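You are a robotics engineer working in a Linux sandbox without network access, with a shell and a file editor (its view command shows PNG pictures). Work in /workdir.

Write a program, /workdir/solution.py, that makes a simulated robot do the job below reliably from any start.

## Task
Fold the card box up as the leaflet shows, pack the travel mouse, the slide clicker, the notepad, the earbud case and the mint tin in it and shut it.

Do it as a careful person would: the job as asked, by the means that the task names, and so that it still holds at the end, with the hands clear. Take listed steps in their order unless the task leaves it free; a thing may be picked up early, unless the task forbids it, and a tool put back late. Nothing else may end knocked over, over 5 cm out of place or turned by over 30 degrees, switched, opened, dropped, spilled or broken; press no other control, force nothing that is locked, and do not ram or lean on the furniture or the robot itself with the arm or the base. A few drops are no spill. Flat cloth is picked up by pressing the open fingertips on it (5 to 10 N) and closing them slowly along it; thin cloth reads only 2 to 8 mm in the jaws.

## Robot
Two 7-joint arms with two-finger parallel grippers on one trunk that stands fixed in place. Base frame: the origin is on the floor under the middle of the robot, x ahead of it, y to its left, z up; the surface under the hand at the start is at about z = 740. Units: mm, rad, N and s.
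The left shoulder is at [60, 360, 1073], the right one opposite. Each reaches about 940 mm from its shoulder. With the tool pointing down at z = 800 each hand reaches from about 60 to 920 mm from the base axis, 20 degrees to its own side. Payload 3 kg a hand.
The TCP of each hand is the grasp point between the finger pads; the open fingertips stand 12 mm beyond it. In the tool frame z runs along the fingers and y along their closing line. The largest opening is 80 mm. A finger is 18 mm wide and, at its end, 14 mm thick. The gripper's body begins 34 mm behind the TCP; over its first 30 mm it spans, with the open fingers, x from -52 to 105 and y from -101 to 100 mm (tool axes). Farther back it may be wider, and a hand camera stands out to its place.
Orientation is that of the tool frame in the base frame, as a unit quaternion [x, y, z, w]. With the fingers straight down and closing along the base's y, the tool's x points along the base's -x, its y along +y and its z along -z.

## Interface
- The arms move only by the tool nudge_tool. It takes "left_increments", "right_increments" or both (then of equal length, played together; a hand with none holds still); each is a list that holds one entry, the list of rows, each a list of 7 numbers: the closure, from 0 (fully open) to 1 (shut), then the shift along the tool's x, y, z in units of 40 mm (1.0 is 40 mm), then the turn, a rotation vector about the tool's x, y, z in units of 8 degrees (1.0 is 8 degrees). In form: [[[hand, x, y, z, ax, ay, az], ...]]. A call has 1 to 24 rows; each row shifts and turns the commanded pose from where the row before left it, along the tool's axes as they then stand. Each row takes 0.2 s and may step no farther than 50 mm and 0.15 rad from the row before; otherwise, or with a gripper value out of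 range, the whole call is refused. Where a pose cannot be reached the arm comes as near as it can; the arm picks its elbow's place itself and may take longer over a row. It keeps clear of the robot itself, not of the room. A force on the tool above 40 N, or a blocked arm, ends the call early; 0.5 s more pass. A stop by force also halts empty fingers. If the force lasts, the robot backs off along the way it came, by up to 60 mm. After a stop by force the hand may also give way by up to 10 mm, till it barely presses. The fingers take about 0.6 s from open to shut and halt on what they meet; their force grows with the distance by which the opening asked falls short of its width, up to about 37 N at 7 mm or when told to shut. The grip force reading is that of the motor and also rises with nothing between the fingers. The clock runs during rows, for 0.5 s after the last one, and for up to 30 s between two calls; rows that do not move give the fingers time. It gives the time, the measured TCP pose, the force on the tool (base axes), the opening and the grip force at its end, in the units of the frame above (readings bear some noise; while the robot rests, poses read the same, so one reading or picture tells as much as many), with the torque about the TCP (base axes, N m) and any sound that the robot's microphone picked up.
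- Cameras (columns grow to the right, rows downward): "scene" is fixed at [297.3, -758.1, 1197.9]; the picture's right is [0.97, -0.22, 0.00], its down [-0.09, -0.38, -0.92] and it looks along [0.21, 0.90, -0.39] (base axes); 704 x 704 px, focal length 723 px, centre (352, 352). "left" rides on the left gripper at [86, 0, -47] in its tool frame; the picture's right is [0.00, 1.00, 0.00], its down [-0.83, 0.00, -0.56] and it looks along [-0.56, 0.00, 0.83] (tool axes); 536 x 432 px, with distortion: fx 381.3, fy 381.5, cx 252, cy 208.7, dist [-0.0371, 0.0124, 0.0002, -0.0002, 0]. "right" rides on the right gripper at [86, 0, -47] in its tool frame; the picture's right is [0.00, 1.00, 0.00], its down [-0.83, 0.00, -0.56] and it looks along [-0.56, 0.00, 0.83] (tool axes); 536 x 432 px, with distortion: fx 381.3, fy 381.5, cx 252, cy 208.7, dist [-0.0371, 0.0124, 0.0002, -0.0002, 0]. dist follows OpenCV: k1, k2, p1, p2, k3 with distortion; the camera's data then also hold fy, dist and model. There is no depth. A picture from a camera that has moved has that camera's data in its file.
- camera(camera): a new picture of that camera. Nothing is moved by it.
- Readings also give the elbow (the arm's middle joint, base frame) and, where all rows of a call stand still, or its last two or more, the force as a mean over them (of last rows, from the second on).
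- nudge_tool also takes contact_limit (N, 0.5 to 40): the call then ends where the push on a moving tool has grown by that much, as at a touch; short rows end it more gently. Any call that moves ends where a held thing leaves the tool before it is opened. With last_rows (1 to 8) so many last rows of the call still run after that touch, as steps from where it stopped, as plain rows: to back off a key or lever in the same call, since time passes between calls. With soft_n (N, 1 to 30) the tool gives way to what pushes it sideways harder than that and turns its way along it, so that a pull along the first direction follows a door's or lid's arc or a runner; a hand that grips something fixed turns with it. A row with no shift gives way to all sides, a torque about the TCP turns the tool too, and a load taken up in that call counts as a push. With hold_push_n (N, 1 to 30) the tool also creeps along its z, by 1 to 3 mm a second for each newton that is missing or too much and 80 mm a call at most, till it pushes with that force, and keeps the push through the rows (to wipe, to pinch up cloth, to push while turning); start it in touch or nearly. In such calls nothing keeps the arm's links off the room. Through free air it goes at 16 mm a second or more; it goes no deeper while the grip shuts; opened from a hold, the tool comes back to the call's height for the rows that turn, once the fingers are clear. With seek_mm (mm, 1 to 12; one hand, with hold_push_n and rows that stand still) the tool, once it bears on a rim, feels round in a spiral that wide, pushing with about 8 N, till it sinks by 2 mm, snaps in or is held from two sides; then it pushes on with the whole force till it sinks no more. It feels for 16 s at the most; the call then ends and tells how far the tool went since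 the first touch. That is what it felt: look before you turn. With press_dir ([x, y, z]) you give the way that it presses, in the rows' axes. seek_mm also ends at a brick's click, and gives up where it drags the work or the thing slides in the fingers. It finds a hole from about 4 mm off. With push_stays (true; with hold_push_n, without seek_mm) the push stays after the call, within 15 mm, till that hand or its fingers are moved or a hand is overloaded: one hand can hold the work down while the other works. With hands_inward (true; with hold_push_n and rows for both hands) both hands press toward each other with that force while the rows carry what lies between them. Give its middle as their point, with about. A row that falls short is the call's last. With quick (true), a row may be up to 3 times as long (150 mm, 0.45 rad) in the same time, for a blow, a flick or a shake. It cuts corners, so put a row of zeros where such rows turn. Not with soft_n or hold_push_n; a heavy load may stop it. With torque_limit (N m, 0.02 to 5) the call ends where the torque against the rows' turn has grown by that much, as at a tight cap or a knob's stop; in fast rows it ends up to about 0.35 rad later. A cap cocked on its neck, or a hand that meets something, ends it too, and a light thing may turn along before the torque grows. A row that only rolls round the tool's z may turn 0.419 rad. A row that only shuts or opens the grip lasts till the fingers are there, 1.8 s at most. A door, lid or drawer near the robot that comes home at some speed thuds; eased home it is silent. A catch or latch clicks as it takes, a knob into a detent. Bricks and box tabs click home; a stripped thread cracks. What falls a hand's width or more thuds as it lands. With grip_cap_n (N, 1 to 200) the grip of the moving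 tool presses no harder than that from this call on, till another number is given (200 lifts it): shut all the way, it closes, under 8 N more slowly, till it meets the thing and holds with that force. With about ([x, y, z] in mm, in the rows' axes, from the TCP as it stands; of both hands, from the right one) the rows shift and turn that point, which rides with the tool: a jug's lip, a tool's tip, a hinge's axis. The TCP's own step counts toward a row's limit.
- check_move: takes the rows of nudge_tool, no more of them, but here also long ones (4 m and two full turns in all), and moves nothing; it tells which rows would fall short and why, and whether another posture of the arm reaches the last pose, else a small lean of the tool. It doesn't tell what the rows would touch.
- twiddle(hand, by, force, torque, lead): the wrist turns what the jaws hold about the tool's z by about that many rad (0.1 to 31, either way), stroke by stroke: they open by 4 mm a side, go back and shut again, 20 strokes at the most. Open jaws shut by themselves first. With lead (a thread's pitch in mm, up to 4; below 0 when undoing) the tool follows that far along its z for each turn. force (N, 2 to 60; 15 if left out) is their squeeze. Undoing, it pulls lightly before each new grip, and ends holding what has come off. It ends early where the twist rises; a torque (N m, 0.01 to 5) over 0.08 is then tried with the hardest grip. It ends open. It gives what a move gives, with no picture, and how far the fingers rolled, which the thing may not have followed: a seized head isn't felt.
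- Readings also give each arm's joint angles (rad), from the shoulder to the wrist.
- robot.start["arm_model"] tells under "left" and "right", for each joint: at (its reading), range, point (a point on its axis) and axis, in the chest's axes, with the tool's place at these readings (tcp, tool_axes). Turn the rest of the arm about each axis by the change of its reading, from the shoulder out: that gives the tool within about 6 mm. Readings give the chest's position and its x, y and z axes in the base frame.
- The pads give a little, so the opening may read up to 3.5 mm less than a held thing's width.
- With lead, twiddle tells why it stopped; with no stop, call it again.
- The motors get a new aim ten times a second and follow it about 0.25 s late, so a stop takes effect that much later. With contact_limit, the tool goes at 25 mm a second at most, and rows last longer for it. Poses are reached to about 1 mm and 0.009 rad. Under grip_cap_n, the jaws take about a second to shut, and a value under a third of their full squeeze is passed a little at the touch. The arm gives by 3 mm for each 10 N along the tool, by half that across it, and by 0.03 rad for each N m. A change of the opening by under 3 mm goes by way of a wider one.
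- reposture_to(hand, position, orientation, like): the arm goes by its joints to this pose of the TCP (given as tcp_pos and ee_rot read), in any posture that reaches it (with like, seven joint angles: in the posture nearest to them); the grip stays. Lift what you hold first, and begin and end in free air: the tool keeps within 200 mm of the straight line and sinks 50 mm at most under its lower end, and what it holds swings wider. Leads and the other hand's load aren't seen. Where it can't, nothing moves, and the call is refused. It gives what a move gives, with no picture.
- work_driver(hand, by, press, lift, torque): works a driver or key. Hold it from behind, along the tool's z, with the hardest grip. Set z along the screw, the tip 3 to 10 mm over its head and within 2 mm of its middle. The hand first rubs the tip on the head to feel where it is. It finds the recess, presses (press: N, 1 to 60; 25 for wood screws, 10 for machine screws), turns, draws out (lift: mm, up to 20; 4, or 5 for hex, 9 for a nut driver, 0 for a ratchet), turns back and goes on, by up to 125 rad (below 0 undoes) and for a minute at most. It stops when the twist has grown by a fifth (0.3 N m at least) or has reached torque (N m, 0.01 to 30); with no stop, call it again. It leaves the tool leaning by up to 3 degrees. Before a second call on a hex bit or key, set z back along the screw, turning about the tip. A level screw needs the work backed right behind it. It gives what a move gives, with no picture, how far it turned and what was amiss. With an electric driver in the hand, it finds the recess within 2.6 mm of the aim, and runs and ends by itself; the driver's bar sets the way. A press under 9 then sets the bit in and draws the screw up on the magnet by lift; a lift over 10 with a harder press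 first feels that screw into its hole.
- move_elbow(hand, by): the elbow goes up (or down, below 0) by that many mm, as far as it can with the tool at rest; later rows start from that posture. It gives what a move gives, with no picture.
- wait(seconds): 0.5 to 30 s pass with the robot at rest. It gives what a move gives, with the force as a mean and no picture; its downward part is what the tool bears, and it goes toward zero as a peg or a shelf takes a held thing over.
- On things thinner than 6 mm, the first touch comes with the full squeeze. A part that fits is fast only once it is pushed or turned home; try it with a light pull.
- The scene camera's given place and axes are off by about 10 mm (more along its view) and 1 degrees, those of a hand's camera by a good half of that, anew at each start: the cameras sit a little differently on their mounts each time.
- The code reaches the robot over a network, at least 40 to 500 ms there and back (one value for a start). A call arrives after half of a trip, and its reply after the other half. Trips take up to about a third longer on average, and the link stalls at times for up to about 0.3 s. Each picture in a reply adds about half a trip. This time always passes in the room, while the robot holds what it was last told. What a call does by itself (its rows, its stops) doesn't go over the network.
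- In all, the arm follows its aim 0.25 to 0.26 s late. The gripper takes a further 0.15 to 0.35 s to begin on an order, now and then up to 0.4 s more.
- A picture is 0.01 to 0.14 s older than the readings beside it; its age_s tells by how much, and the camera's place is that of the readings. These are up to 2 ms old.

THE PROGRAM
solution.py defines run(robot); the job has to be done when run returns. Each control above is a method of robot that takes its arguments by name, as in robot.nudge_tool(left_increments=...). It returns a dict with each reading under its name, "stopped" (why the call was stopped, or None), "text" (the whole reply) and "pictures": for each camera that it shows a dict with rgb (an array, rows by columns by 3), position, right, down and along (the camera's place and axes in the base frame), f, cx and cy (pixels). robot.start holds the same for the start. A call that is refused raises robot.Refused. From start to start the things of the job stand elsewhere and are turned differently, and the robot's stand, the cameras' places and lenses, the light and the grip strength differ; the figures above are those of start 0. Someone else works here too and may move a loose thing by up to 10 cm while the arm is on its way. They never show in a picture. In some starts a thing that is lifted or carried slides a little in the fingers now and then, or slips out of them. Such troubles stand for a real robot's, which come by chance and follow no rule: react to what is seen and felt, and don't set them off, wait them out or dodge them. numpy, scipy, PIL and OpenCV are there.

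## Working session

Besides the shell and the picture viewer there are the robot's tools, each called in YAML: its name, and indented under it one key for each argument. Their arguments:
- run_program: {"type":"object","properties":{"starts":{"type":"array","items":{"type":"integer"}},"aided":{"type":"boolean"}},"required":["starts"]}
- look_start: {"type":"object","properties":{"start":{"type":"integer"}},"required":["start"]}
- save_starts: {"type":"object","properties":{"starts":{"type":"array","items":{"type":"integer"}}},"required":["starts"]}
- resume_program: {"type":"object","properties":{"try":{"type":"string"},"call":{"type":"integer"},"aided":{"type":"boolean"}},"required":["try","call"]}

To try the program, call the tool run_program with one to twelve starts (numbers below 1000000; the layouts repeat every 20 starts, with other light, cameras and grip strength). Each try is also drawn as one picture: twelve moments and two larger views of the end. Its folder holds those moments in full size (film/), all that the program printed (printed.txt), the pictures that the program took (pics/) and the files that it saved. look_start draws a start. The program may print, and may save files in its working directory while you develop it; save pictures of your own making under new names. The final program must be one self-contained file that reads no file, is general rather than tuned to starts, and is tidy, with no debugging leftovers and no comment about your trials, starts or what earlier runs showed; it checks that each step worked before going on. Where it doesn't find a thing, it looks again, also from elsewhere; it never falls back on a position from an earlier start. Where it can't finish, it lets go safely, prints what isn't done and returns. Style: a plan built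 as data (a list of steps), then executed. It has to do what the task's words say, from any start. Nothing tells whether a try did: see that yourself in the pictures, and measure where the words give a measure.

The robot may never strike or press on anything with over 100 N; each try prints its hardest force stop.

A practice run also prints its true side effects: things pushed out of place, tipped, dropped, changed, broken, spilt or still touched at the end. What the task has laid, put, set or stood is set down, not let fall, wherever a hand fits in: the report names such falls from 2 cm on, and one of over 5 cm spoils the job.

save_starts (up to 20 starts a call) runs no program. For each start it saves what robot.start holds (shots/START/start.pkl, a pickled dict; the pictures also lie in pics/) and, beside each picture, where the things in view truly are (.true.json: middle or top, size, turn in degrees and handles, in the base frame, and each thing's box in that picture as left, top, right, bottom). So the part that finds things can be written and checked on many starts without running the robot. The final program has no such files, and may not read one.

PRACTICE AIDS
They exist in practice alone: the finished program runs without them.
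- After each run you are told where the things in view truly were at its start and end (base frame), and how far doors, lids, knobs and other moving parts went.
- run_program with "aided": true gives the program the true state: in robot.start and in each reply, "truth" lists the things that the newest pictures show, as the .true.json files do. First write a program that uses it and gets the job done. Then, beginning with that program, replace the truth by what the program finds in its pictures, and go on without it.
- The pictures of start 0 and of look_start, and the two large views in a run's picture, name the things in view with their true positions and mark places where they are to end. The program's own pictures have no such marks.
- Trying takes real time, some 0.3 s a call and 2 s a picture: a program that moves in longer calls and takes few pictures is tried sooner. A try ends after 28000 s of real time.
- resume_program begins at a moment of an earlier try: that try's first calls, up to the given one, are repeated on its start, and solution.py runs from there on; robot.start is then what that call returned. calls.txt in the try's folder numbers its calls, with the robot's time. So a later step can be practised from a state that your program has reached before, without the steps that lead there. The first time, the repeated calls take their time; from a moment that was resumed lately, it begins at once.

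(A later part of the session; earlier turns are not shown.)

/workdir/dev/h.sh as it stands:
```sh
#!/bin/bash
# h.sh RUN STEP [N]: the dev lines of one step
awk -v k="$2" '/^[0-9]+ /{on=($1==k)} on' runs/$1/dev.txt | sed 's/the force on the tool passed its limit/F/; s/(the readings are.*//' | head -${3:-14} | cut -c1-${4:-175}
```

```bash
cd /workdir && cat src/f_plan.py src/c_job.py && grep -n "^14 " runs/089_start50/log.txt | head -40 | cut -c1-260; ls runs/089_start50 runs/089_start50/film; grep -n "" runs/089_start50/printed.txt | head -60
```

```text
# ---------------------------------------------------------------- the plan

# A step is done when its action has run and its panel, if it names one, is seen folded beyond the least angle.
Step = namedtuple('Step', 'title action arguments panel least', defaults=((), None, None))
LID, FRONT, WALL_TOP = (245,), (-165,), (-78.5, 52.5, 24)       # where a hand holds the box down
TRIES = 7

PLAN = [
    Step('look over the table', survey),
    Step('raise the near side', lift_near_side, (), 'near side', 30),
    Step('set the near side square', set_square, ('near side', 'right', LID), 'near side', 79),
    Step('raise the far side', lift_far_side, (), 'far side', 30),
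    Step('set the far side square', set_square, ('far side', 'left', FRONT), 'far side', 79),
    Step('turn the far back ear in', turn_ear, ('far back ear', 'left', FRONT), 'far back ear', 70),
    Step('turn the far front ear in', turn_ear, ('far front ear', 'right', LID), 'far front ear', 70),
    Step('turn the near front ear in', turn_ear, ('near front ear', 'right', LID), 'near front ear', 70),
    Step('turn the near back ear in', turn_ear, ('near back ear', 'left', FRONT), 'near back ear', 70),
    Step('raise the front wall', lift_front, (), 'front wall', 30),
    Step('roll the inner wall in', roll_front, (), 'front wall', 82),
    Step('raise the far wing', lift_lid_flap, ('far wing',), 'far wing', 30),
    Step('set the far wing square', set_square, ('far wing', 'left', WALL_TOP), 'far wing', 88),
    Step('raise the near wing', lift_lid_flap, ('near wing',), 'near wing', 30),
    Step('set the near wing square', set_square, ('near wing', 'left', WALL_TOP), 'near wing', 88),
    Step('raise the flap of the lid', lift_lid_flap, ('lid flap',), 'lid flap', 30),
    Step('raise the back wall', lift_back, (), 'back wall', 25),
    Step('pack the travel mouse', pack, ('travel mouse', (-35, -16), 90, (-22, 0))),
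    Step('pack the slide clicker', pack, ('slide clicker', (-22, 56), 0, (-9, 0))),
    Step('pack the notepad', pack, ('notepad', (57, 0), 0, (0, 49))),
    Step('pack the earbud case', pack, ('earbud case', (55, -19), 0)),
    Step('pack the mint tin', pack, ('mint tin', (-1, -11), 0)),
    Step('shut the lid', shut_lid, (), 'lid', 74),
    Step('press the lid and the front home', press_shut, (), 'lid', 85),
]


def clear_hands(job):
    """Set down whatever a hand holds, open it and take it away."""
    job.rig.wait(1)
    for arm in (job.right, job.left):
        arm.sync()
        if arm.aim.gap == 0 and arm.gap > 1.2:
            with suppress(Hitch):
                arm.shift(UP * min(job.table + GRIP_HEIGHT - 4 - arm.pos[2], 0), step=4, contact_limit=4)
            with suppress(Hitch):
                arm.grip(min(arm.gap + (8 if arm.gap > 20 else 30), OPEN), rest=1, grip_cap_n=200)
    for arm in (job.right, job.left):
        if arm.pos[2] < HIGH - 20:
            with suppress(Hitch):
                arm.shift(-arm.aim.R[:, 2] * 50, step=10)
    for arm in (job.right, job.left):
        with suppress(Hitch):
            job.park(arm)


def attempt(job, step):
    """Carry out a step and check it; raises Hitch if it has not worked."""
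    step.action(job, *step.arguments)
    if step.panel:
        job.see_box(step.panel)
        if job.box[step.panel] < step.least:
            raise Hitch(f'the {step.panel} stands at only {job.box[step.panel]:.0f} degrees')


def step_after_hitch(job, index):
    """Let go, see how things stand, and tell with which step to go on."""
    clear_hands(job)
    step = PLAN[index]
    if index == 0:
        return index
    job.see_box(step.panel)
    for k, other in enumerate(PLAN[:index + 1]):
        if step.panel and other.panel == step.panel and job.box[step.panel] < other.least:
            return k
    return index + (step.panel is not None)


def execute(job, index=0):
    """Work through the plan; returns the steps that are not done."""
    hitches, failed = [0] * len(PLAN), False
    while index < len(PLAN) and hitches[index] < TRIES:
        try:
            if failed:
                index, failed = step_after_hitch(job, index), False
            else:
                job.hitches = hitches[index]
                attempt(job, PLAN[index])
                index += 1
        except Exception as hitch:
            print(f'{PLAN[index].title}: {hitch}')
            hitches[index] += 1
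            failed = True
    return PLAN[index:]


def run(robot):
    job = Job(robot)
    undone = execute(job)
    clear_hands(job)
    print('Not done: ' + '; '.join(step.title for step in undone) if undone else 'The box is packed and shut.')


# ---------------------------------------------------------------- the job

Thing = namedtuple('Thing', 'colour extent radii')      # it is gripped across its first extent
THINGS = {
    'travel mouse': Thing('blue', (54, 89, 28), (25, 36, 14)),
    'slide clicker': Thing('black', (32, 100, 18), (5, 5, 5)),
    'notepad': Thing('yellow', (50, 50, 20), (1, 1, 1)),
    'earbud case': Thing('white', (44, 56, 22), (8, 8, 8)),
    'mint tin': Thing('green', (60, 42, 19), (4, 4, 4)),
}
ROLL = (52, 52, 164), (26, 26, 2)
STAGES = {                      # folds that move together, and the angles at which they may be found
    ('front wall', 'wall top', 'inner wall'): [(0, 0, 0), (0, 10, 35), (50, 11, 33), (66, 23, 93), (90, 90, 90)],
    ('back wall', 'lid', 'lid flap'): [(0, 0, 50), (42, 0, 50), (52, 54, 25), (52, 52, 48), (90, 80, 90), (90, 90, 90)],
}
OVERHEAD = (vec(-25, 0, 370), 0, 30), (vec(0, 120, 400), -90, 20), (vec(-40, 40, 470), 0, 30)     # views of the box
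FROM_BEHIND = vec(20, 300, 250), -90, -20
PARKED = {'left': vec(420, 520, 1010), 'right': vec(400, -270, 1020)}


class Job:
    """The arms, and what is known of the table and of all that is on it."""

    def __init__(self, robot):
        self.rig = Rig(robot)
        self.left, self.right = self.rig.left, self.rig.right
        self.lenses = {'left': Lens(), 'right': Lens()}
        self.table = 740.0
        self.box = self.edge = self.leaflet = None
        self.things, self.rolls = {}, []
        self.packed = {}                # each thing's place in the box
        self.blank_views, self.blank_place = [], None
        self.hitches = 0                # in the present step

    def other(self, arm):
        return self.left if arm is self.right else self.right

    def park(self, arm):
        parked = Pose(PARKED[arm.side], downward(0), OPEN)
        if np.linalg.norm(arm.pos - parked.p) > 20:
            try:
                arm.travel(parked)
            except OutOfReach:                          # the other arm is in the way
                arm.shift(vec(10, 70 * arm.sign, 20))
                arm.travel(parked)

    def view(self, arm):
        hand, other_hand = (Pose(a.pos, a.ori, a.gap) for a in (arm, self.other(arm)))
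        return View(arm.picture(), self.lenses[arm.side], hand, other_hand)

    def view_from(self, arm, eye, heading=0, tilt=34):
        """A view from `eye`, or from as near to it as the arm comes."""
        with suppress(OutOfReach):
            arm.travel(viewpoint(eye, heading, tilt)._replace(gap=OPEN))
        return self.view(arm)

    def view_down(self, eye):
        """The right hand's view down from `eye`; beyond easy reach, a slanting view from nearer by."""
        out = self.right.shoulder[0] + np.sqrt(max(560 ** 2 - (eye[1] - self.right.shoulder[1]) ** 2, 300 ** 2))
        beyond = max(eye[0] - out, 0)
        return self.view_from(self.right, eye - beyond * EX, 0, 34 - np.degrees(np.arctan2(beyond, eye[2] - self.table)))

    def fit_box(self, view, panel=None):
        """Fit the box to a view, with the fold of the named panel left open; tell whether it was found."""
        box = self.box
        folds = next((group for group in STAGES if panel in group[:2]), (panel,) * bool(panel))
        angles = [FOLD[name] for name in folds]
        spread = np.r_[15, 15, 5, 0, np.full(len(FOLD), 2.0)]
        believed = box.state.copy()
        for widely in (False, True):
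            start = box.search(view, 150, np.arange(-40, 41, 4.0), 5.0)[0][1] if widely else believed
            fits = []
            for k, stage in enumerate([believed[angles]] + STAGES.get(folds, [0, 50, 88] * len(folds))):
                box.state = start.copy()
                box.state[angles] = stage
                spread[angles] = 2 if panel == 'lid' and min(stage) > 85 else 25       # a shut lid has no outline of its own
                fit = box.fit([view], spread)
                if fit.share > 0.7 and np.all(fit.doubt[:3] < (1, 1, 0.5)):
                    fits.append((fit.share + 0.03 * (k == 0), box.state))
            box.state = max(fits, key=lambda pair: pair[0], default=(0, believed.copy()))[1]
            if fits:
                if box['front wall'] > 82:              # it stands so only when the inner wall has locked it
                    box['wall top'] = box['inner wall'] = 90
                return True
        return False

    def see_box(self, panel=None, arm=None):
        """Look at the box and measure a panel's fold, if need be from several places; returns the view."""
        arm, ear = arm or self.left, 'ear' in (panel or '').split()
        self.park(self.other(arm))
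        middle = self.box.frame.point([0, 60, 0])
        for offset, heading, tilt in OVERHEAD:
            if arm is self.right:
                offset = offset * (1, -1, 1) - 50 * EY
            view = self.view_from(arm, middle + offset, heading * arm.sign, tilt)
            if self.fit_box(view, None if ear else panel):
                if ear:
                    self.box[panel] = self.box.ear_angle(view, panel)
                elif panel == 'lid' and self.box[panel] > 68:        # its last degrees show only in a low view
                    self.box[panel] = self.box.lid_angle(self.view_from(arm, middle + FROM_BEHIND[0], *FROM_BEHIND[1:]))
                return view
        raise Hitch('the box is not where or as it should be')

    def is_in_box(self, place):
        return bool(np.all(np.abs(self.box.frame.local(place)[:2]) < (92, 78)))

    def loose_things(self):
        return {name: solid for name, solid in self.things.items() if name not in self.packed}

    def is_free(self, place):
        """Whether a thing could lie at this place: on the table, not on the leaflet, and not in or behind the rolls."""
        depth, along, _ = self.leaflet.local(vec(*place))
        return (self.edge.local(vec(*place))[0] > 0 and (depth < 0 or abs(along) > LEAFLET[1] / 2)
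                and all(np.hypot(x, max(y, 0)) > 38 for roll in self.rolls for x, y in [place - roll.state[:2]]))

    def could_rest(self, name):
        """A test for the states in which this thing may be found: at a free place, and not within a packed thing."""
        taken = [self.things[other].state[:2] for other in self.packed if other != name]
        return lambda state: self.is_free(state[:2]) and (
            state[3] > self.table + 12 or all(np.linalg.norm(state[:2] - place) > 22 for place in taken))

    def see_things(self, wanted=None):
        """Find the things that are still to be packed, or at least a wanted one; a doubtful find is looked at from above."""
        best = {name: 0.4 for name in THINGS if name not in self.packed}
        eyes = [self.edge.point(place) for place in ((200, -150, 400), (200, -330, 400), (310, -230, 380), (110, -230, 380),
                                                     (370, -100, 380), (200, -30, 460))]
        if wanted:
            eyes = [self.things[wanted].frame.origin + 380 * UP, *eyes, self.box.frame.point(380 * UP)]
        while eyes and min(best.values()) < 0.8:
            eye = eyes.pop(0)
            view = self.view_down(eye)
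            for name in best:
                thing = self.things.get(name, THINGS[name])
                solid = Solid(thing.colour, thing.extent, thing.radii, self.table)
                share = solid.spot(view, [eye], 270, self.could_rest(name))
                if share > best[name] + 0.03:
                    best[name] = share
                    if share > 0.7:
                        self.things.setdefault(name, solid).state = solid.state
                    if share < 0.8 and np.linalg.norm(solid.state[:2] - eye[:2]) > 50:
                        eyes.insert(0, solid.frame.origin + 380 * UP)
        missing = [name for name in best if best[name] <= 0.7 and wanted in (name, None)]
        if missing:
            raise Hitch('not found: ' + ', '.join(missing))

    def free_from(self):
        """The y beyond which no loose thing lies."""
        return max((solid.frame.point(solid.points)[:, 1].max() for solid in self.loose_things().values()), default=0.0)

    def station(self, out, clear, least_x=0.0):
        """A place for the box (x, y, yaw): that far from the table's edge, and `clear` beyond the loose things."""
        x, y, _ = self.edge.point([out, self.free_from() + clear, 0])
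        return vec(max(x, least_x), y, np.degrees(np.arctan2(self.edge.axes[1, 0], self.edge.axes[0, 0])))

    def is_at(self, station, within=6.0):
        return np.all(np.abs(self.box.state[:3] - station) < (within, 3 * within, 3))


def find_rolls(job):
    """The rolls that stand in a row beside the things; the black one, which shows poorly, is between the others."""
    blue, black, green = (Solid(colour, *ROLL, job.table) for colour in ('blue', 'black', 'green'))
    tiles = [job.edge.point([out, y, 0]) for out in range(60, 400, 80) for y in range(-540, -190, 80)]
    for y in (-330, -430, -240):
        view = job.view_from(job.right, job.edge.point([200, y, 460]))
        found = [roll for roll in (blue, green) if roll.spot(view, tiles, 42) > 0.5]
        if len(found) == 2:
            black.state = (blue.state + green.state) / 2
            return [blue, black, green]
    return found


def survey(job):
    """Find the table's edge, the blank, the leaflet and the rolls, and learn how the cameras sit."""
    right_view = job.view_from(job.right, vec(440, -170, 1200))
    for eye in (vec(440, 250, 1200), vec(520, 150, 1250), vec(420, 380, 1200)):
        left_view = job.view_from(job.left, eye)
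        job.box = Box(eye[0] + 50, eye[1] - 50, job.table)
        merit, job.box.state = job.box.search(left_view, 250, np.arange(-60, 61, 4.0), 5.0)[0]
        if merit > 1.0:
            break
    else:
        raise Hitch('the blank was not found')
    job.park(job.right)
    middle = job.box.frame.point([0, 60, 0])
    left_views = [job.view_from(job.left, middle + offset, heading, tilt) for offset, heading, tilt in (
        (vec(-20, -90, 320), 65, 15), (vec(-150, 30, 250), 0, 5), (vec(0, 130, 320), -90, 15))]
    job.park(job.left)
    right_views = [job.view_from(job.right, middle + offset, heading, tilt) for offset, heading, tilt in (
        (vec(70, -220, 270), 160, 10), (vec(0, -260, 300), 90, 12), (vec(0, -420, 270), 90, 0), (vec(-130, -200, 270), 15, 5))]
    job.blank_views = [left_view, *left_views, *right_views, right_view]
    spread = np.r_[20, 20, 5, 4, np.zeros(len(FOLD))]
    if job.box.fit(job.blank_views, spread, (30, 20, 12, 8, 5, 4, 3, 3), calibrate=True).share < 0.75:
        raise Hitch('the blank was not made out')
    job.table, job.blank_place = job.box.state[3], job.box.state[:3].copy()
    job.edge = find_table_edge([left_view, right_view], job.table)
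    job.leaflet = find_leaflet([left_view, right_view, *left_views], job.table, job.edge.origin[0] + 270)
    job.rolls = find_rolls(job)
    job.see_things()
298:14 327 753 nudge_ held_down:971 | [403,320,827] [-0.1,0,0.2,2.9,-0,0.2,-1.5] F[-0,0,-0] g0.0 | [398,-266,1019] [0.2,-0.6,0.1,2.8,0.1,0.9,0.2] F[0,0,0] g79.9
299:14 328 757 nudge_ held_down:971 | [403,320,827] [-0.1,0,0.2,2.9,-0,0.2,-1.5] F[1,-0,0] g0.0 | [544,22,834] [0.4,0.6,0.2,2,-0.2,0.6,-0.7] F[1,0,0] g79.9
300:14 329 759 nudge_ pin:979 | [403,320,827] [-0.1,0,0.2,2.9,-0,0.2,-1.5] F[-1,0,-0] g0.0 | [540,26,806] [0.4,0.6,0.2,1.9,-0.2,0.6,-0.7] F[-0,1,0] g79.9
301:14 330 761 nudge_ pin:980 | [403,320,827] [-0.1,0,0.2,2.9,-0,0.2,-1.5] F[1,0,1] g0.0 | [541,26,805] [0.4,0.6,0.2,1.9,-0.2,0.6,-0.7] F[-2,0,14] g79.9
302:14 331 762 nudge_ pin:981 | [402,320,827] [-0.1,0,0.2,2.9,-0,0.2,-1.5] F[-0,-1,-0] g0.0 | [541,26,805] [0.4,0.6,0.2,1.9,-0.2,0.6,-0.7] F[-3,-2,18] g79.9
303:14 332 764 nudge_ pin:981 | [402,320,827] [-0.1,0,0.2,2.9,-0,0.2,-1.5] F[1,-0,0] g0.0 | [541,27,805] [0.4,0.6,0.2,1.9,-0.2,0.6,-0.7] F[-4,-2,19] g79.9
304:14 333 766 nudge_ pin:981 | [402,320,828] [-0.1,0,0.2,2.9,-0,0.2,-1.5] F[-0,0,0] g0.0 | [541,27,805] [0.4,0.6,0.2,1.9,-0.2,0.6,-0.7] F[-5,-2,22] g79.9
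305:14 334 767 nudge_ set_square:1184 | [399,320,783] [-0,0.2,0.1,2.9,-0.2,0.1,-1.3] F[-0,-0,1] g0.0 | [541,27,805] [0.4,0.6,0.2,1.9,-0.2,0.6,-0.7] F[-5,-3,23] g79.9
306:14 335 769 nudge_ set_square:1185 | [420,318,783] [-0.1,0.2,0.1,2.8,-0.2,0.1,-1.3] F[1,-1,-1] g0.0 | [542,27,805] [0.4,0.6,0.2,1.9,-0.2,0.6,-0.7] F[-0,0,0] g79.9
307:14 336 771 nudge_ set_square:1185 | [419,318,784] [-0.1,0.2,0.1,2.8,-0.2,0.1,-1.3] F[-0,1,-0] g0.0 | [543,28,804] [0.4,0.6,0.2,1.9,-0.2,0.6,-0.7] F[-4,-0,11] g79.9
308:14 337 773 nudge_ set_square:1185 | [419,318,784] [-0.1,0.2,0.1,2.8,-0.2,0.1,-1.3] F[0,-1,0] g0.0 | [543,28,804] [0.4,0.6,0.2,1.9,-0.2,0.6,-0.7] F[-3,-1,15] g79.9
309:14 338 774 nudge_ set_square:1185 | [419,318,784] [-0.1,0.2,0.1,2.8,-0.2,0.1,-1.3] F[-1,0,-1] g0.0 | [543,28,804] [0.4,0.6,0.2,1.9,-0.2,0.6,-0.7] F[-4,-1,17] g79.9
310:14 339 776 nudge_ set_square:1185 | [419,318,784] [-0.1,0.2,0.1,2.8,-0.2,0.1,-1.3] F[-0,-1,0] g0.0 | [543,28,804] [0.4,0.6,0.2,1.9,-0.2,0.6,-0.7] F[-5,-4,21] g79.9
311:14 340 777 nudge_ set_square:1185 | [423,319,784] [-0.1,0.2,0.1,2.8,-0.2,0.1,-1.3] F[1,-0,-1] g0.0 | [543,29,805] [0.4,0.6,0.2,1.9,-0.2,0.6,-0.7] F[0,0,2] g79.9
312:14 341 779 nudge_ set_square:1185 | [423,319,784] [-0.1,0.2,0.1,2.8,-0.2,0.1,-1.3] F[0,-0,-0] g0.0 | [543,29,804] [0.4,0.6,0.2,1.9,-0.2,0.6,-0.7] F[-4,-1,12] g79.8
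313:14 342 781 nudge_ set_square:1185 | [422,319,784] [-0.1,0.2,0.1,2.8,-0.2,0.1,-1.3] F[0,0,0] g0.0 | [543,30,804] [0.4,0.6,0.2,1.9,-0.2,0.6,-0.7] F[-6,-3,15] g79.8
314:14 343 783 nudge_ set_square:1185 | [422,319,784] [-0.1,0.2,0.1,2.8,-0.2,0.1,-1.3] F[1,0,-0] g0.0 | [543,30,804] [0.4,0.6,0.2,1.9,-0.2,0.6,-0.7] F[-6,-4,18] g79.8
315:14 344 785 nudge_ set_square:1185 | [463,319,766] [-0.1,0.4,0.1,2.7,-0.2,0.1,-1.3] F[-1,0,0] g0.0 | [546,28,804] [0.4,0.6,0.2,1.9,-0.2,0.6,-0.7] F[0,-4,15] g79.8
316:14 345 792 wait wait:144 | [463,320,766] [-0.1,0.4,0.1,2.7,-0.2,0.1,-1.3] F[0,0,0] g0.0 | [546,28,804] [0.4,0.6,0.2,1.9,-0.2,0.6,-0.7] F[0,-3,14] g79.8
317:14 346 795 nudge_ set_square:1187 | [423,319,832] [-0.2,0,0.3,2.8,-0,0.3,-1.4] F[0,0,0] g0.0 | [546,28,804] [0.4,0.6,0.2,1.9,-0.2,0.6,-0.7] F[2,-4,14] g79.8
318:14 347 796 nudge_ held_down:974 | [423,319,831] [-0.2,0,0.3,2.8,-0,0.3,-1.4] F[0,-0,-0] g0.0 | [544,28,841] [0.4,0.6,0.3,2,-0.2,0.7,-0.7] F[0,-0,0] g79.9
319:14 348 800 nudge_ park:800 | [423,319,831] [-0.2,0,0.3,2.8,-0,0.3,-1.4] F[1,1,0] g0.0 | [400,-270,1021] [0.1,-0.6,0.1,2.7,0.1,1,0.2] F[1,0,0] g79.9
320:14 349 804 nudge_ view_from:812 | [568,164,1029] [-0.1,0.4,0.5,1.7,0,1.6,0.4] F[0,0,0] g79.7 | [399,-270,1022] [0.1,-0.6,0.1,2.7,0.1,1,0.2] F[-0,-0,1] g79.9
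321:14 350 805 repost reposture:278 | [569,164,1026] [0.1,0.4,0.3,1.7,0.1,1.6,0.3] F[-1,0,0] g79.7 | [400,-269,1022] [0.1,-0.6,0.1,2.7,0.1,1,0.2] F[1,1,0] g79.9
322:14 352 808 wait wait:144 | [569,164,1026] [0,0.4,0.3,1.7,0.1,1.6,0.3] F[1,1,1] g79.7 | [400,-270,1022] [0.1,-0.6,0.1,2.7,0.1,1,0.2] F[-1,-0,-0] g79.9
323:14 353 810 nudge_ park:800 | [418,521,1011] [-0.3,-0.4,-0.1,2.6,-0.1,0.9,-0.4] F[-0,-0,0] g79.7 | [400,-270,1021] [0.1,-0.6,0.1,2.7,0.1,1,0.2] F[0,-0,-0] g79.9
324:14 354 813 nudge_ view_from:812 | [602,149,1023] [0.1,0.5,0.3,1.5,0.1,1.7,0.4] F[1,-1,-1] g79.7 | [399,-269,1022] [0.1,-0.6,0.1,2.7,0.1,1,0.2] F[-0,1,0] g79.9
325:14 355 814 repost reposture:278 | [599,150,1026] [0.1,0.5,0.3,1.5,0.1,1.7,0.4] F[0,-0,-0] g79.7 | [400,-270,1022] [0.1,-0.6,0.1,2.7,0.1,1,0.2] F[-1,1,0] g79.9
326:14 357 819 nudge_ held_down:971 | [456,330,826] [-0.2,0.1,0.3,2.7,-0.1,0.3,-1.6] F[0,0,-0] g0.0 | [400,-270,1022] [0.1,-0.6,0.1,2.7,0.1,1,0.2] F[-1,1,-1] g79.9
327:14 358 822 nudge_ held_down:971 | [456,330,827] [-0.2,0.1,0.3,2.7,-0.1,0.3,-1.6] F[0,-0,-1] g0.0 | [546,15,830] [0.4,0.6,0.3,2,-0.3,0.6,-0.5] F[0,-0,0] g79.9
328:14 359 823 nudge_ pin:979 | [456,330,827] [-0.2,0.1,0.3,2.7,-0.1,0.3,-1.6] F[1,-1,0] g0.0 | [546,14,809] [0.4,0.6,0.3,2,-0.3,0.6,-0.5] F[-0,-1,1] g79.9
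329:14 360 825 nudge_ pin:980 | [456,330,827] [-0.2,0.1,0.3,2.7,-0.1,0.3,-1.6] F[-0,0,0] g0.0 | [546,15,804] [0.4,0.6,0.3,2,-0.3,0.6,-0.5] F[-2,-1,9] g79.8
330:14 361 827 nudge_ pin:981 | [456,330,827] [-0.2,0.1,0.3,2.7,-0.1,0.3,-1.6] F[1,0,0] g0.0 | [546,15,804] [0.4,0.6,0.3,2,-0.3,0.6,-0.5] F[-4,-3,16] g79.8
331:14 362 828 nudge_ pin:981 | [456,330,827] [-0.2,0.1,0.3,2.7,-0.1,0.3,-1.6] F[-0,0,1] g0.0 | [546,15,804] [0.4,0.6,0.3,2,-0.3,0.6,-0.5] F[-6,-4,20] g79.8
332:14 363 830 nudge_ pin:981 | [456,330,827] [-0.2,0.1,0.3,2.7,-0.1,0.3,-1.6] F[0,-0,0] g0.0 | [546,15,804] [0.4,0.6,0.3,2,-0.3,0.6,-0.5] F[-6,-4,20] g79.8
333:14 364 832 nudge_ pin:981 | [456,330,827] [-0.2,0.1,0.3,2.7,-0.1,0.3,-1.6] F[-1,0,0] g0.0 | [546,15,804] [0.4,0.6,0.3,2,-0.3,0.6,-0.5] F[-8,-4,23] g79.8
334:14 365 833 nudge_ set_square:1184 | [454,331,781] [-0.1,0.3,0.2,2.7,-0.3,0.2,-1.5] F[-1,0,-0] g0.0 | [546,15,804] [0.4,0.6,0.3,2,-0.3,0.6,-0.5] F[-7,-4,25] g79.8
335:14 366 837 nudge_ set_square:1185 | [524,318,763] [-0.1,0.4,0.2,2.5,-0.3,0.2,-1.5] F[1,-0,1] g0.0 | [546,15,804] [0.4,0.6,0.3,2,-0.3,0.6,-0.5] F[-6,-4,23] g79.8
336:14 367 843 wait wait:144 | [524,318,763] [-0.1,0.4,0.2,2.5,-0.3,0.2,-1.5] F[-0,0,0] g0.0 | [546,16,804] [0.4,0.6,0.3,2,-0.3,0.6,-0.5] F[-6,-3,23] g79.8
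337:14 368 846 nudge_ set_square:1187 | [484,326,831] [-0.2,0.2,0.3,2.6,-0.1,0.3,-1.6] F[-0,1,-0] g0.0 | [547,16,804] [0.4,0.6,0.3,2,-0.3,0.6,-0.5] F[-4,-3,22] g79.8
runs/089_start50:
calls.txt
dev.txt
film
film.png
log.txt
pics
printed.txt
shots.pkl
solution.py
states.pkl

runs/089_start50/film:
00_0s.png
01_39s.png
02_77s.png
03_122s.png
04_176s.png
05_252s.png
06_394s.png
07_547s.png
08_711s.png
09_837s.png
10_980s.png
11_1128s.png
1:UNDONE ['set the near wing square'] step 14 hitches [14, 14, 14, 14, 14, 14, 14]
```

```bash
cd /workdir && cat src/a_base.py
```

```text
"""Fold the card box as its leaflet shows, pack five things in it and shut it.

Lengths are in mm and angles in degrees. The box frame has its origin on the table under the
middle of the box's floor, with Y toward the lid and X away from the robot.
"""
import re
from collections import namedtuple
from contextlib import contextmanager, suppress
from itertools import product

import cv2
import numpy as np
from scipy.spatial.transform import Rotation

EX, EY, UP = np.eye(3)
TIP = 12.2                      # the fingertips stand this far beyond the TCP
FINGER = 8.5                    # half of a fingertip's width
CARD = 3.0
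OPEN = 80.0
LOW = 830.0                     # a hand at this height clears the walls of the box
HIGH = 945.0                    # and at this one the rolls and the half-open lid
LENS = np.array([86.0, 0.0, -47.0])
DRAG_LEAN = 14.0                # fingertips that drag something lean so far, since flat ones judder
EDGE_TIP = 13.9                 # their lowest edge is then this far under the TCP

Pose = namedtuple('Pose', 'p R gap', defaults=(None,))


class Hitch(Exception):
    """A step has not gone as planned."""


class OutOfReach(Hitch):
    """An arm has fallen short of a pose."""


# ---------------------------------------------------------------- geometry

def sind(a):
    return np.sin(np.radians(a))


def cosd(a):
    return np.cos(np.radians(a))


def vec(x, y, z=0.0):
    return np.array([x, y, z], float)


def unit(v):
    return np.asarray(v, float) / np.linalg.norm(v)


def wrap(angle, period=360.0):
    return (angle + period / 2) % period - period / 2


def best_of(options, count=1):
    """The best few options; each begins with its merit."""
    return sorted(options, key=lambda option: -option[0])[:count]


def rot(axis, angle):
    return Rotation.from_rotvec(unit(axis) * np.radians(angle)).as_matrix()


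def rotvec(R):
    return Rotation.from_matrix(R).as_rotvec()


def from_rotvec(v):
    return Rotation.from_rotvec(v).as_matrix()


def tool(along, camera_side):
    """Tool axes with the fingers pointing `along` and the camera toward `camera_side`."""
    z = unit(along)
    x = unit(camera_side - z * (camera_side @ z))
    return np.column_stack([x, np.cross(z, x), z])


def downward(heading):
    """Fingers straight down; at heading 0 the camera is toward -x, at 90 toward -y."""
    return rot(UP, heading) @ tool(-UP, -EX)


def viewpoint(eye, heading, tilt):
    """The pose that puts the hand's camera at `eye`; at a tilt of 34 it looks straight down."""
    R = downward(heading) @ rot(EY, tilt)
    return Pose(eye - R @ LENS, R)


def hand_blocks(gap):
    """Blocks that enclose the fingers, the gripper, its camera and the wrist: low and high corners in the tool frame."""
    half = gap / 2
    return np.array([((-9, half, -10), (9, half + 18, TIP)), ((-9, -half - 18, -10), (9, -half, TIP)),
                     ((-11, -half - 27, -34), (11, half + 27, -10)), ((-32, -102, -105), (32, 102, -34)),
                     ((-52, -30, -125), (108, 30, -34)), ((-46, -46, -260), (46, 46, -105))])


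class Frame:
    """A place and three axes in the base frame."""

    def __init__(self, origin, axes):
        self.origin, self.axes = origin, axes

    def point(self, p):
        return self.origin + np.asarray(p, float) @ self.axes.T

    def local(self, p):
        return (p - self.origin) @ self.axes

    def pose(self, p, R, gap=None):
        return Pose(self.point(p), self.axes @ R, gap)

    def local_pose(self, pose):
        return Pose(self.local(pose.p), self.axes.T @ pose.R)

    def tipped(self, axis, pivot, angle):
        Q = rot(axis, angle)
        return Frame(self.point(pivot - Q @ pivot), self.axes @ Q)


# ---------------------------------------------------------------- arms

class Rig:
    """The robot and its newest readings."""

    def __init__(self, robot):
        self.robot, self.last, self.sounds = robot, robot.start, []
        self.left, self.right = Arm(self, 'left'), Arm(self, 'right')

    def call(self, control, **arguments):
        try:
            reply = getattr(self.robot, control)(**arguments)
        except self.robot.Refused as refusal:
            raise Hitch(f'{control} was refused: {refusal}') from None
        self.last = {**self.last, **reply}
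        self.sounds += re.findall(r'heard: (.*)', reply['text'])
        return reply

    def wait(self, seconds):
        self.call('wait', seconds=seconds)

    def play(self, ways, step=45.0, turn=8.0, rest=0, resumes=4, laden=False, **options):
        """Take each arm through its poses, all in time; tell whether a touch, or the loss of its load, ended the move."""
        tracks = {arm: [] for arm in ways}
        for poses in zip(*ways.values()):
            starts = [track[-1] if track else arm.aim for arm, track in tracks.items()]
            spins = [rotvec(a.R.T @ b.R) for a, b in zip(starts, poses)]
            count = int(np.ceil(max(max(1, np.linalg.norm(b.p - a.p) / step, np.degrees(np.linalg.norm(spin)) / turn)
                                    for a, b, spin in zip(starts, poses, spins))))
            for track, a, b, spin in zip(tracks.values(), starts, poses, spins):
                track += [Pose(a.p + (b.p - a.p) * u, a.R @ from_rotvec(spin * u), a.gap if b.gap is None else b.gap)
                          for u in np.arange(1, count + 1) / count]
        for track in tracks.values():
            track += [track[-1]] * rest
        for first in range(0, len(track), 24):
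            parts = {arm: track[first:first + 24] for arm, track in tracks.items()}
            pushes = {arm: arm.force[2] for arm in (self.left, self.right) if arm not in ways}
            reply = self.call('nudge_tool', **options,
                              **{arm.side + '_increments': [arm.rows(part)] for arm, part in parts.items()})
            for arm, part in parts.items():
                arm.aim = part[-1]
            stopped, short = reply['stopped'], re.search(r'out of reach.*?row (\d+)', reply['text'])
            if not stopped and not short:
                continue
            idle = pushes if stopped else {}
            for arm in (*ways, *idle):
                arm.sync()
            if stopped and 'left the tool' in stopped:
                if laden:
                    return True
            elif stopped and not any(f'{arm.side} hand' in stopped for arm in idle):
                if 'contact_limit' in options:
                    return True
                raise Hitch(stopped)
            row = first + int((re.search(r'row (\d+)', stopped) if stopped else short).group(1))
            if not resumes or row >= len(track) and not stopped:
                if max(np.linalg.norm(arm.pos - track[-1].p) for arm, track in tracks.items()) > 4:
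                    raise OutOfReach('a pose is out of reach')
                return False
            for arm, push in idle.items():          # a stop takes the push off a hand that holds the work down
                if push > 6:
                    arm.press(min(push, 24), 12)
            remainder = {arm: track[min(row, len(track) - 1):] for arm, track in tracks.items()}
            return self.play(remainder, step, turn, 0, resumes - 1, laden, **options)
        return False


class Arm:
    """One arm: its readings, the pose it was last given, and its moves."""

    def __init__(self, rig, side):
        self.rig, self.side = rig, side
        self.sign = 1 if side == 'left' else -1
        self.shoulder = vec(60, 360 * self.sign)
        self.aim = Pose(self.pos, self.ori, OPEN)

    def reading(self, name):
        return np.array(self.rig.last[f'{self.side}_{name}'], float)

    pos = property(lambda self: self.reading('tcp_pos'))
    ori = property(lambda self: Rotation.from_quat(self.reading('ee_rot')).as_matrix())
    gap = property(lambda self: float(self.reading('finger_gap')))
    force = property(lambda self: self.reading('ft_force'))

    def sync(self):
        self.aim = Pose(self.pos, self.ori, self.aim.gap)

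    def rows(self, track):
        rows, a = [], self.aim
        for b in track:
            row = [1 - b.gap / OPEN, *(a.R.T @ (b.p - a.p) / 40), *(np.degrees(rotvec(a.R.T @ b.R)) / 8)]
            rows.append([float(v) for v in row])
            a = b
        return rows

    def go(self, *way, **options):
        return self.rig.play({self: way}, **options)

    def shift(self, by, **options):
        return self.go(Pose(self.aim.p + by, self.aim.R), **options)

    def grip(self, gap, **options):
        self.go(self.aim._replace(gap=gap), **options)

    def middle_heading(self, place):
        """The heading at which the wrist is in the middle of its range; it turns about 160 either way."""
        reach = place - self.shoulder
        return np.degrees(np.arctan2(reach[1], reach[0])) - 45 * self.sign

    def twist(self, pose):
        """How far the wrist is turned from the middle of its range at this pose."""
        x, y, _ = pose.R.T @ (unit((pose.p - self.shoulder) * (1, 1, 0)) - UP)
        return wrap(np.degrees(np.arctan2(-y, -x)) + 45 * self.sign)

    def heading(self, pose):
        """The hand's heading, counted the way round that the wrist can turn."""
        heading = np.degrees(np.arctan2(-pose.R[0, 1] - pose.R[1, 0], pose.R[1, 1] - pose.R[0, 0]))
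        near = self.middle_heading(pose.p) + self.twist(pose)
        return near + wrap(heading - near)

    def route(self, goal, height):
        """Up to `height`, across, and down to the goal."""
        here = self.aim
        start = vec(*here.p[:2], max(here.p[2], height))
        end = vec(*goal.p[:2], max(goal.p[2], height))
        h0, h1 = self.heading(here), self.heading(goal)
        lean0, lean1 = rotvec(downward(h0).T @ here.R), rotvec(downward(h1).T @ goal.R)
        way = [Pose(start, here.R)] if start[2] - here.p[2] > 3 else []
        for u in np.linspace(0, 1, int(abs(h1 - h0) / 30) + 2)[1:]:
            R = downward(h0 + (h1 - h0) * u) @ from_rotvec(lean0 + (lean1 - lean0) * u)
            way.append(Pose(start + (end - start) * u, R, goal.gap))
        return way + [goal] * bool(end[2] - goal.p[2] > 1)

    def travel(self, goal, height=HIGH):
        self.sync()
        if goal.p[2] > HIGH and abs(self.reading('joint angles')[4]) > 2.2:         # the wrist has flipped over
            with suppress(OutOfReach):
                self.shift(UP * max(LOW + 50 - self.pos[2], 0), resumes=0)
            self.reposture(goal)
        self.go(*self.route(goal, height))
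        self.sync()
        if goal.p[2] > HIGH and np.any(np.abs(self.reading('joint angles')[[2, 4]]) > (0.25, 1.5)):
            self.reposture(goal)

    def reposture(self, pose, swung=False):
        """Go to a pose with the elbow, which wanders as the hand turns, over the line from the shoulder to the hand.

        With the elbow `swung` inward instead, the hand can come nearer to the shoulder.
        """
        x, y, _ = pose.p - self.shoulder
        like = np.array([-self.sign * np.arctan2(y, x), 0.2, 0, 2.1, 0, 0.9, np.radians(self.sign * self.twist(pose) - 45)])
        like += swung * np.array([-1.3, -0.7, 1.4, 0.3, 0.5, 0.2, -0.4])
        with suppress(Hitch):
            self.rig.call('reposture_to', hand=self.side, position=pose.p.tolist(),
                          orientation=Rotation.from_matrix(pose.R).as_quat().tolist(), like=like.tolist())
        self.sync()

    def press(self, force, depth):
        """Push down with about that force, going no more than `depth` lower."""
        floor = self.aim.p[2] - depth
        while (missing := force - np.linalg.norm(self.force)) > 2 and self.aim.p[2] > floor:
            self.shift(-UP * np.clip(missing / 4.5, 1, 5), step=2, rest=3)

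    def picture(self):
        return self.rig.call('camera', camera=self.side)['pictures'][self.side]
```

```bash
cd /workdir && cat dev/build.py; ls dev; cat dev/harness.py 2>/dev/null | head -120; dev/h.sh 089_start50 14 30 220
```

```text
"""build.py [final] [from=RUN:STEP,RUN:STEP] [last=N] [trace=1,2] [retry=1] [extra=file]"""
import sys,glob,pickle,base64,re,os
src=''.join(open(f).read() for f in sorted(glob.glob('/workdir/src/*.py')))
a=dict(x.split('=') if '=' in x else (x,1) for x in sys.argv[1:]); cfg={}
if 'final' not in a:
    if 'from' in a:
        cfg['moments']=[]
        for item in a['from'].split(','):
            r,k=item.split(':'); d='/workdir/runs/'+r
            if not os.path.isdir(d): d=sorted(glob.glob(d+'*'))[-1]
            st=pickle.load(open(d+'/states.pkl','rb'))[int(k)]
            t=float(re.search(r'^%s .* call %d t=(\d+)'%(k,st['call']),open(d+'/dev.txt').read(),re.M).group(1))
            cfg['moments'].append(dict(state=base64.b64encode(pickle.dumps(st)).decode(),first=int(k),call=st['call'],t=t)); print('resume',d.split('/')[-1],'call',st['call'],'t',t)
    for k in ('last','retry','below','first','more','fault'):
        if k in a: cfg[k]=int(a[k])
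    if 'drops' in a: cfg['drops']=eval(a['drops'])
    for k in ('trace','skip'):
        if k in a: cfg[k]=[int(x) for x in a[k].split(',')]
    src+='\nCFG=%r\n'%cfg+open('/workdir/dev/tail.py').read()
    if 'extra' in a: src+=open(a['extra']).read()
compile(src,'solution.py','exec'); open('/workdir/solution.py','w').write(src)
build.py
crop.py
drop.py
e.py
ends.py
final_086.py
final_087.py
g_test.py
h.sh
items_test.py
kin.py
layouts.py
lib.py
m.py
p.sh
sheet.py
spot_test.py
src_082
src_085
src_087
sub.py
t_collect.py
tail.py
tumb_test.py
unused.py
util.py
vis.py
x.py
x_miss.py
14 set the near wing square call 326 t=749 box [542 103  -1]
   ! 335 set_square:1185 row 5 (right hand): F at 40
   ! 340 set_square:1185 row 2 (right hand): F at 40
  see#29  1.00 0.91 0.99 1.00 moved [ 19 -12 -11] nw=36 (38) | wt87 iw92 nw38
HITCH 351 []
    . 351  box 0,0,2,0,0 
set the near wing square: the near wing stands at only 36 degrees
  see#30  0.98 0.92 0.98 0.99 moved [0 0 0] nw=37 (38) | 
14 set the near wing square call 356 t=814 box [561  92 -11]
  see#31  0.99 0.93 0.99 0.99 moved [1 0 0] nw=37 (39) | 
HITCH 373 []
    . 373  box 0,1,2,0,0 
set the near wing square: the near wing stands at only 37 degrees
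  see#32  0.98 0.92 0.98 0.99 moved [0 1 0] nw=36 (39) | 
14 set the near wing square call 378 t=868 box [562  92 -11]
  see#33  0.99 0.92 0.98 0.99 moved [0 0 0] nw=37 (39) | 
HITCH 393 []
    . 393  box -0,1,2,0,0 
set the near wing square: the near wing stands at only 37 degrees
  see#34  0.99 0.93 0.99 0.99 moved [0 0 0] nw=36 (39) | 
14 set the near wing square call 398 t=920 box [562  92 -11]
  see#35  0.99 0.92 0.98 0.98 moved [0 0 0] nw=37 (39) | 
HITCH 416 []
    . 416  box -0,1,2,0,0 
set the near wing square: the near wing stands at only 37 degrees
  see#36  0.99 0.92 0.99 0.99 moved [0 0 0] nw=37 (39) | 
14 set the near wing square call 421 t=975 box [563  92 -11]
  see#37  0.99 0.92 0.98 0.99 moved [1 1 0] nw=37 (39) | 
HITCH 437 []
    . 437  box -0,1,2,-0,0 
```

```bash
cd /workdir && grep -n "wing\|side" src/b_sight.py | head -30; for r in runs/086_* runs/087_*; do echo "$r: $(tr '\n' '|' < $r/printed.txt | cut -c1-300)"; done
```

```text
10:    """Points along a closed polygon, about `spacing` apart, with the unit vectors of their sides."""
11:    sides = np.roll(loop, -1, 0) - loop
12:    lengths = np.linalg.norm(sides, axis=1)
15:    side = np.searchsorted(ends, along)
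16:    direction = sides[side] / lengths[side, None]
17:    return loop[side] + direction * (along - ends[side] + lengths[side])[:, None], direction
50:        for side in (-1, 1):
51:            finger = [(x, side * (hand.gap / 2 + y), z) for x in (-11, 11)
262:        """How far it is from lying flat, either side up."""
339:                ('side', 'floor', (96.5, 0), s * EX, 48.5, [(96.5, -79.8), (145.2, -79.8), (145.2, 79.8), (96.5, 79.8)]),
340:                ('front ear', name + ' side', (96.5, -79.8), -EY, 58.0,
342:                ('back ear', name + ' side', (96.5, 79.8), EY, 55.0,
344:                ('wing', 'lid', (92.5, 215), s * EX, 40.5,
runs/086_start100: shut the lid: stopped in row 3 (left hand): the force on the tool passed its limit at 42 N (the readings are from after the stop); the commanded pose is now the measured one|The box is packed and shut.|
runs/086_start101: raise the near side: the near side is not between the fingers|The box is packed and shut.|
runs/086_start102: pack the slide clicker: the fingertips have not met the slide clicker|pack the mint tin: the mint tin has slipped from the jaws|The box is packed and shut.|
runs/086_start103: set the near side square: the near side stands at only 71 degrees|set the near wing square: the near wing stands at only 84 degrees|The box is packed and shut.|
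runs/086_start104: The box is packed and shut.|
runs/086_start105: raise the front wall: a pose is out of reach|pack the mint tin: the fingertips have not met the mint tin|shut the lid: stopped in row 6 (left hand): the force on the tool passed its limit at 46 N (the readings are from after the stop); the commanded pose is now the measured one|The box is packed and
runs/086_start106: raise the near side: the near side is not between the fingers|The box is packed and shut.|
runs/086_start107: set the near wing square: the near wing stands at only 85 degrees|The box is packed and shut.|
runs/086_start108: raise the near side: the near side is not between the fingers|raise the near side: the near side is not between the fingers|roll the inner wall in: stopped in row 4 (right hand): the force on the tool passed its limit at 43 N (the readings are from after the stop); the commanded pose is now the meas
runs/086_start109: roll the inner wall in: stopped in row 3 (right hand): the force on the tool passed its limit at 41 N (the readings are from after the stop); the commanded pose is now the measured one|set the near wing square: the near wing stands at only 86 degrees|The box is packed and shut.|
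runs/086_start110: pack the earbud case: the earbud case is not in the jaws|The box is packed and shut.|
runs/086_start111: The box is packed and shut.|
runs/087_start112: raise the far side: the far side is not between the fingers|raise the far side: the far side is not between the fingers|set the far side square: the far side stands at only 27 degrees|raise the front wall: a pose is out of reach|shut the lid: stopped in row 3 (left hand): the force on the tool passe
runs/087_start113: set the near wing square: the near wing stands at only 87 degrees|pack the mint tin: the mint tin has slipped from the jaws|The box is packed and shut.|
runs/087_start114: raise the near side: the near side is not between the fingers|set the near side square: the near side stands at only 75 degrees|set the near wing square: the near wing stands at only 85 degrees|The box is packed and shut.|
runs/087_start115: turn the far front ear in: stopped in row 1 (left hand): the force on the tool passed its limit at 40 N (the readings are from after the stop); the commanded pose is now the measured one|The box is packed and shut.|
runs/087_start116: raise the near side: the near side is not between the fingers|set the near wing square: the near wing stands at only 87 degrees|The box is packed and shut.|
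runs/087_start117: The box is packed and shut.|
runs/087_start118: raise the far side: the far side is not between the fingers|set the near wing square: the near wing stands at only 88 degrees|pack the notepad: the notepad has slipped from the jaws|The box is packed and shut.|
runs/087_start119: set the near wing square: the near wing stands at only 88 degrees|The box is packed and shut.|
```

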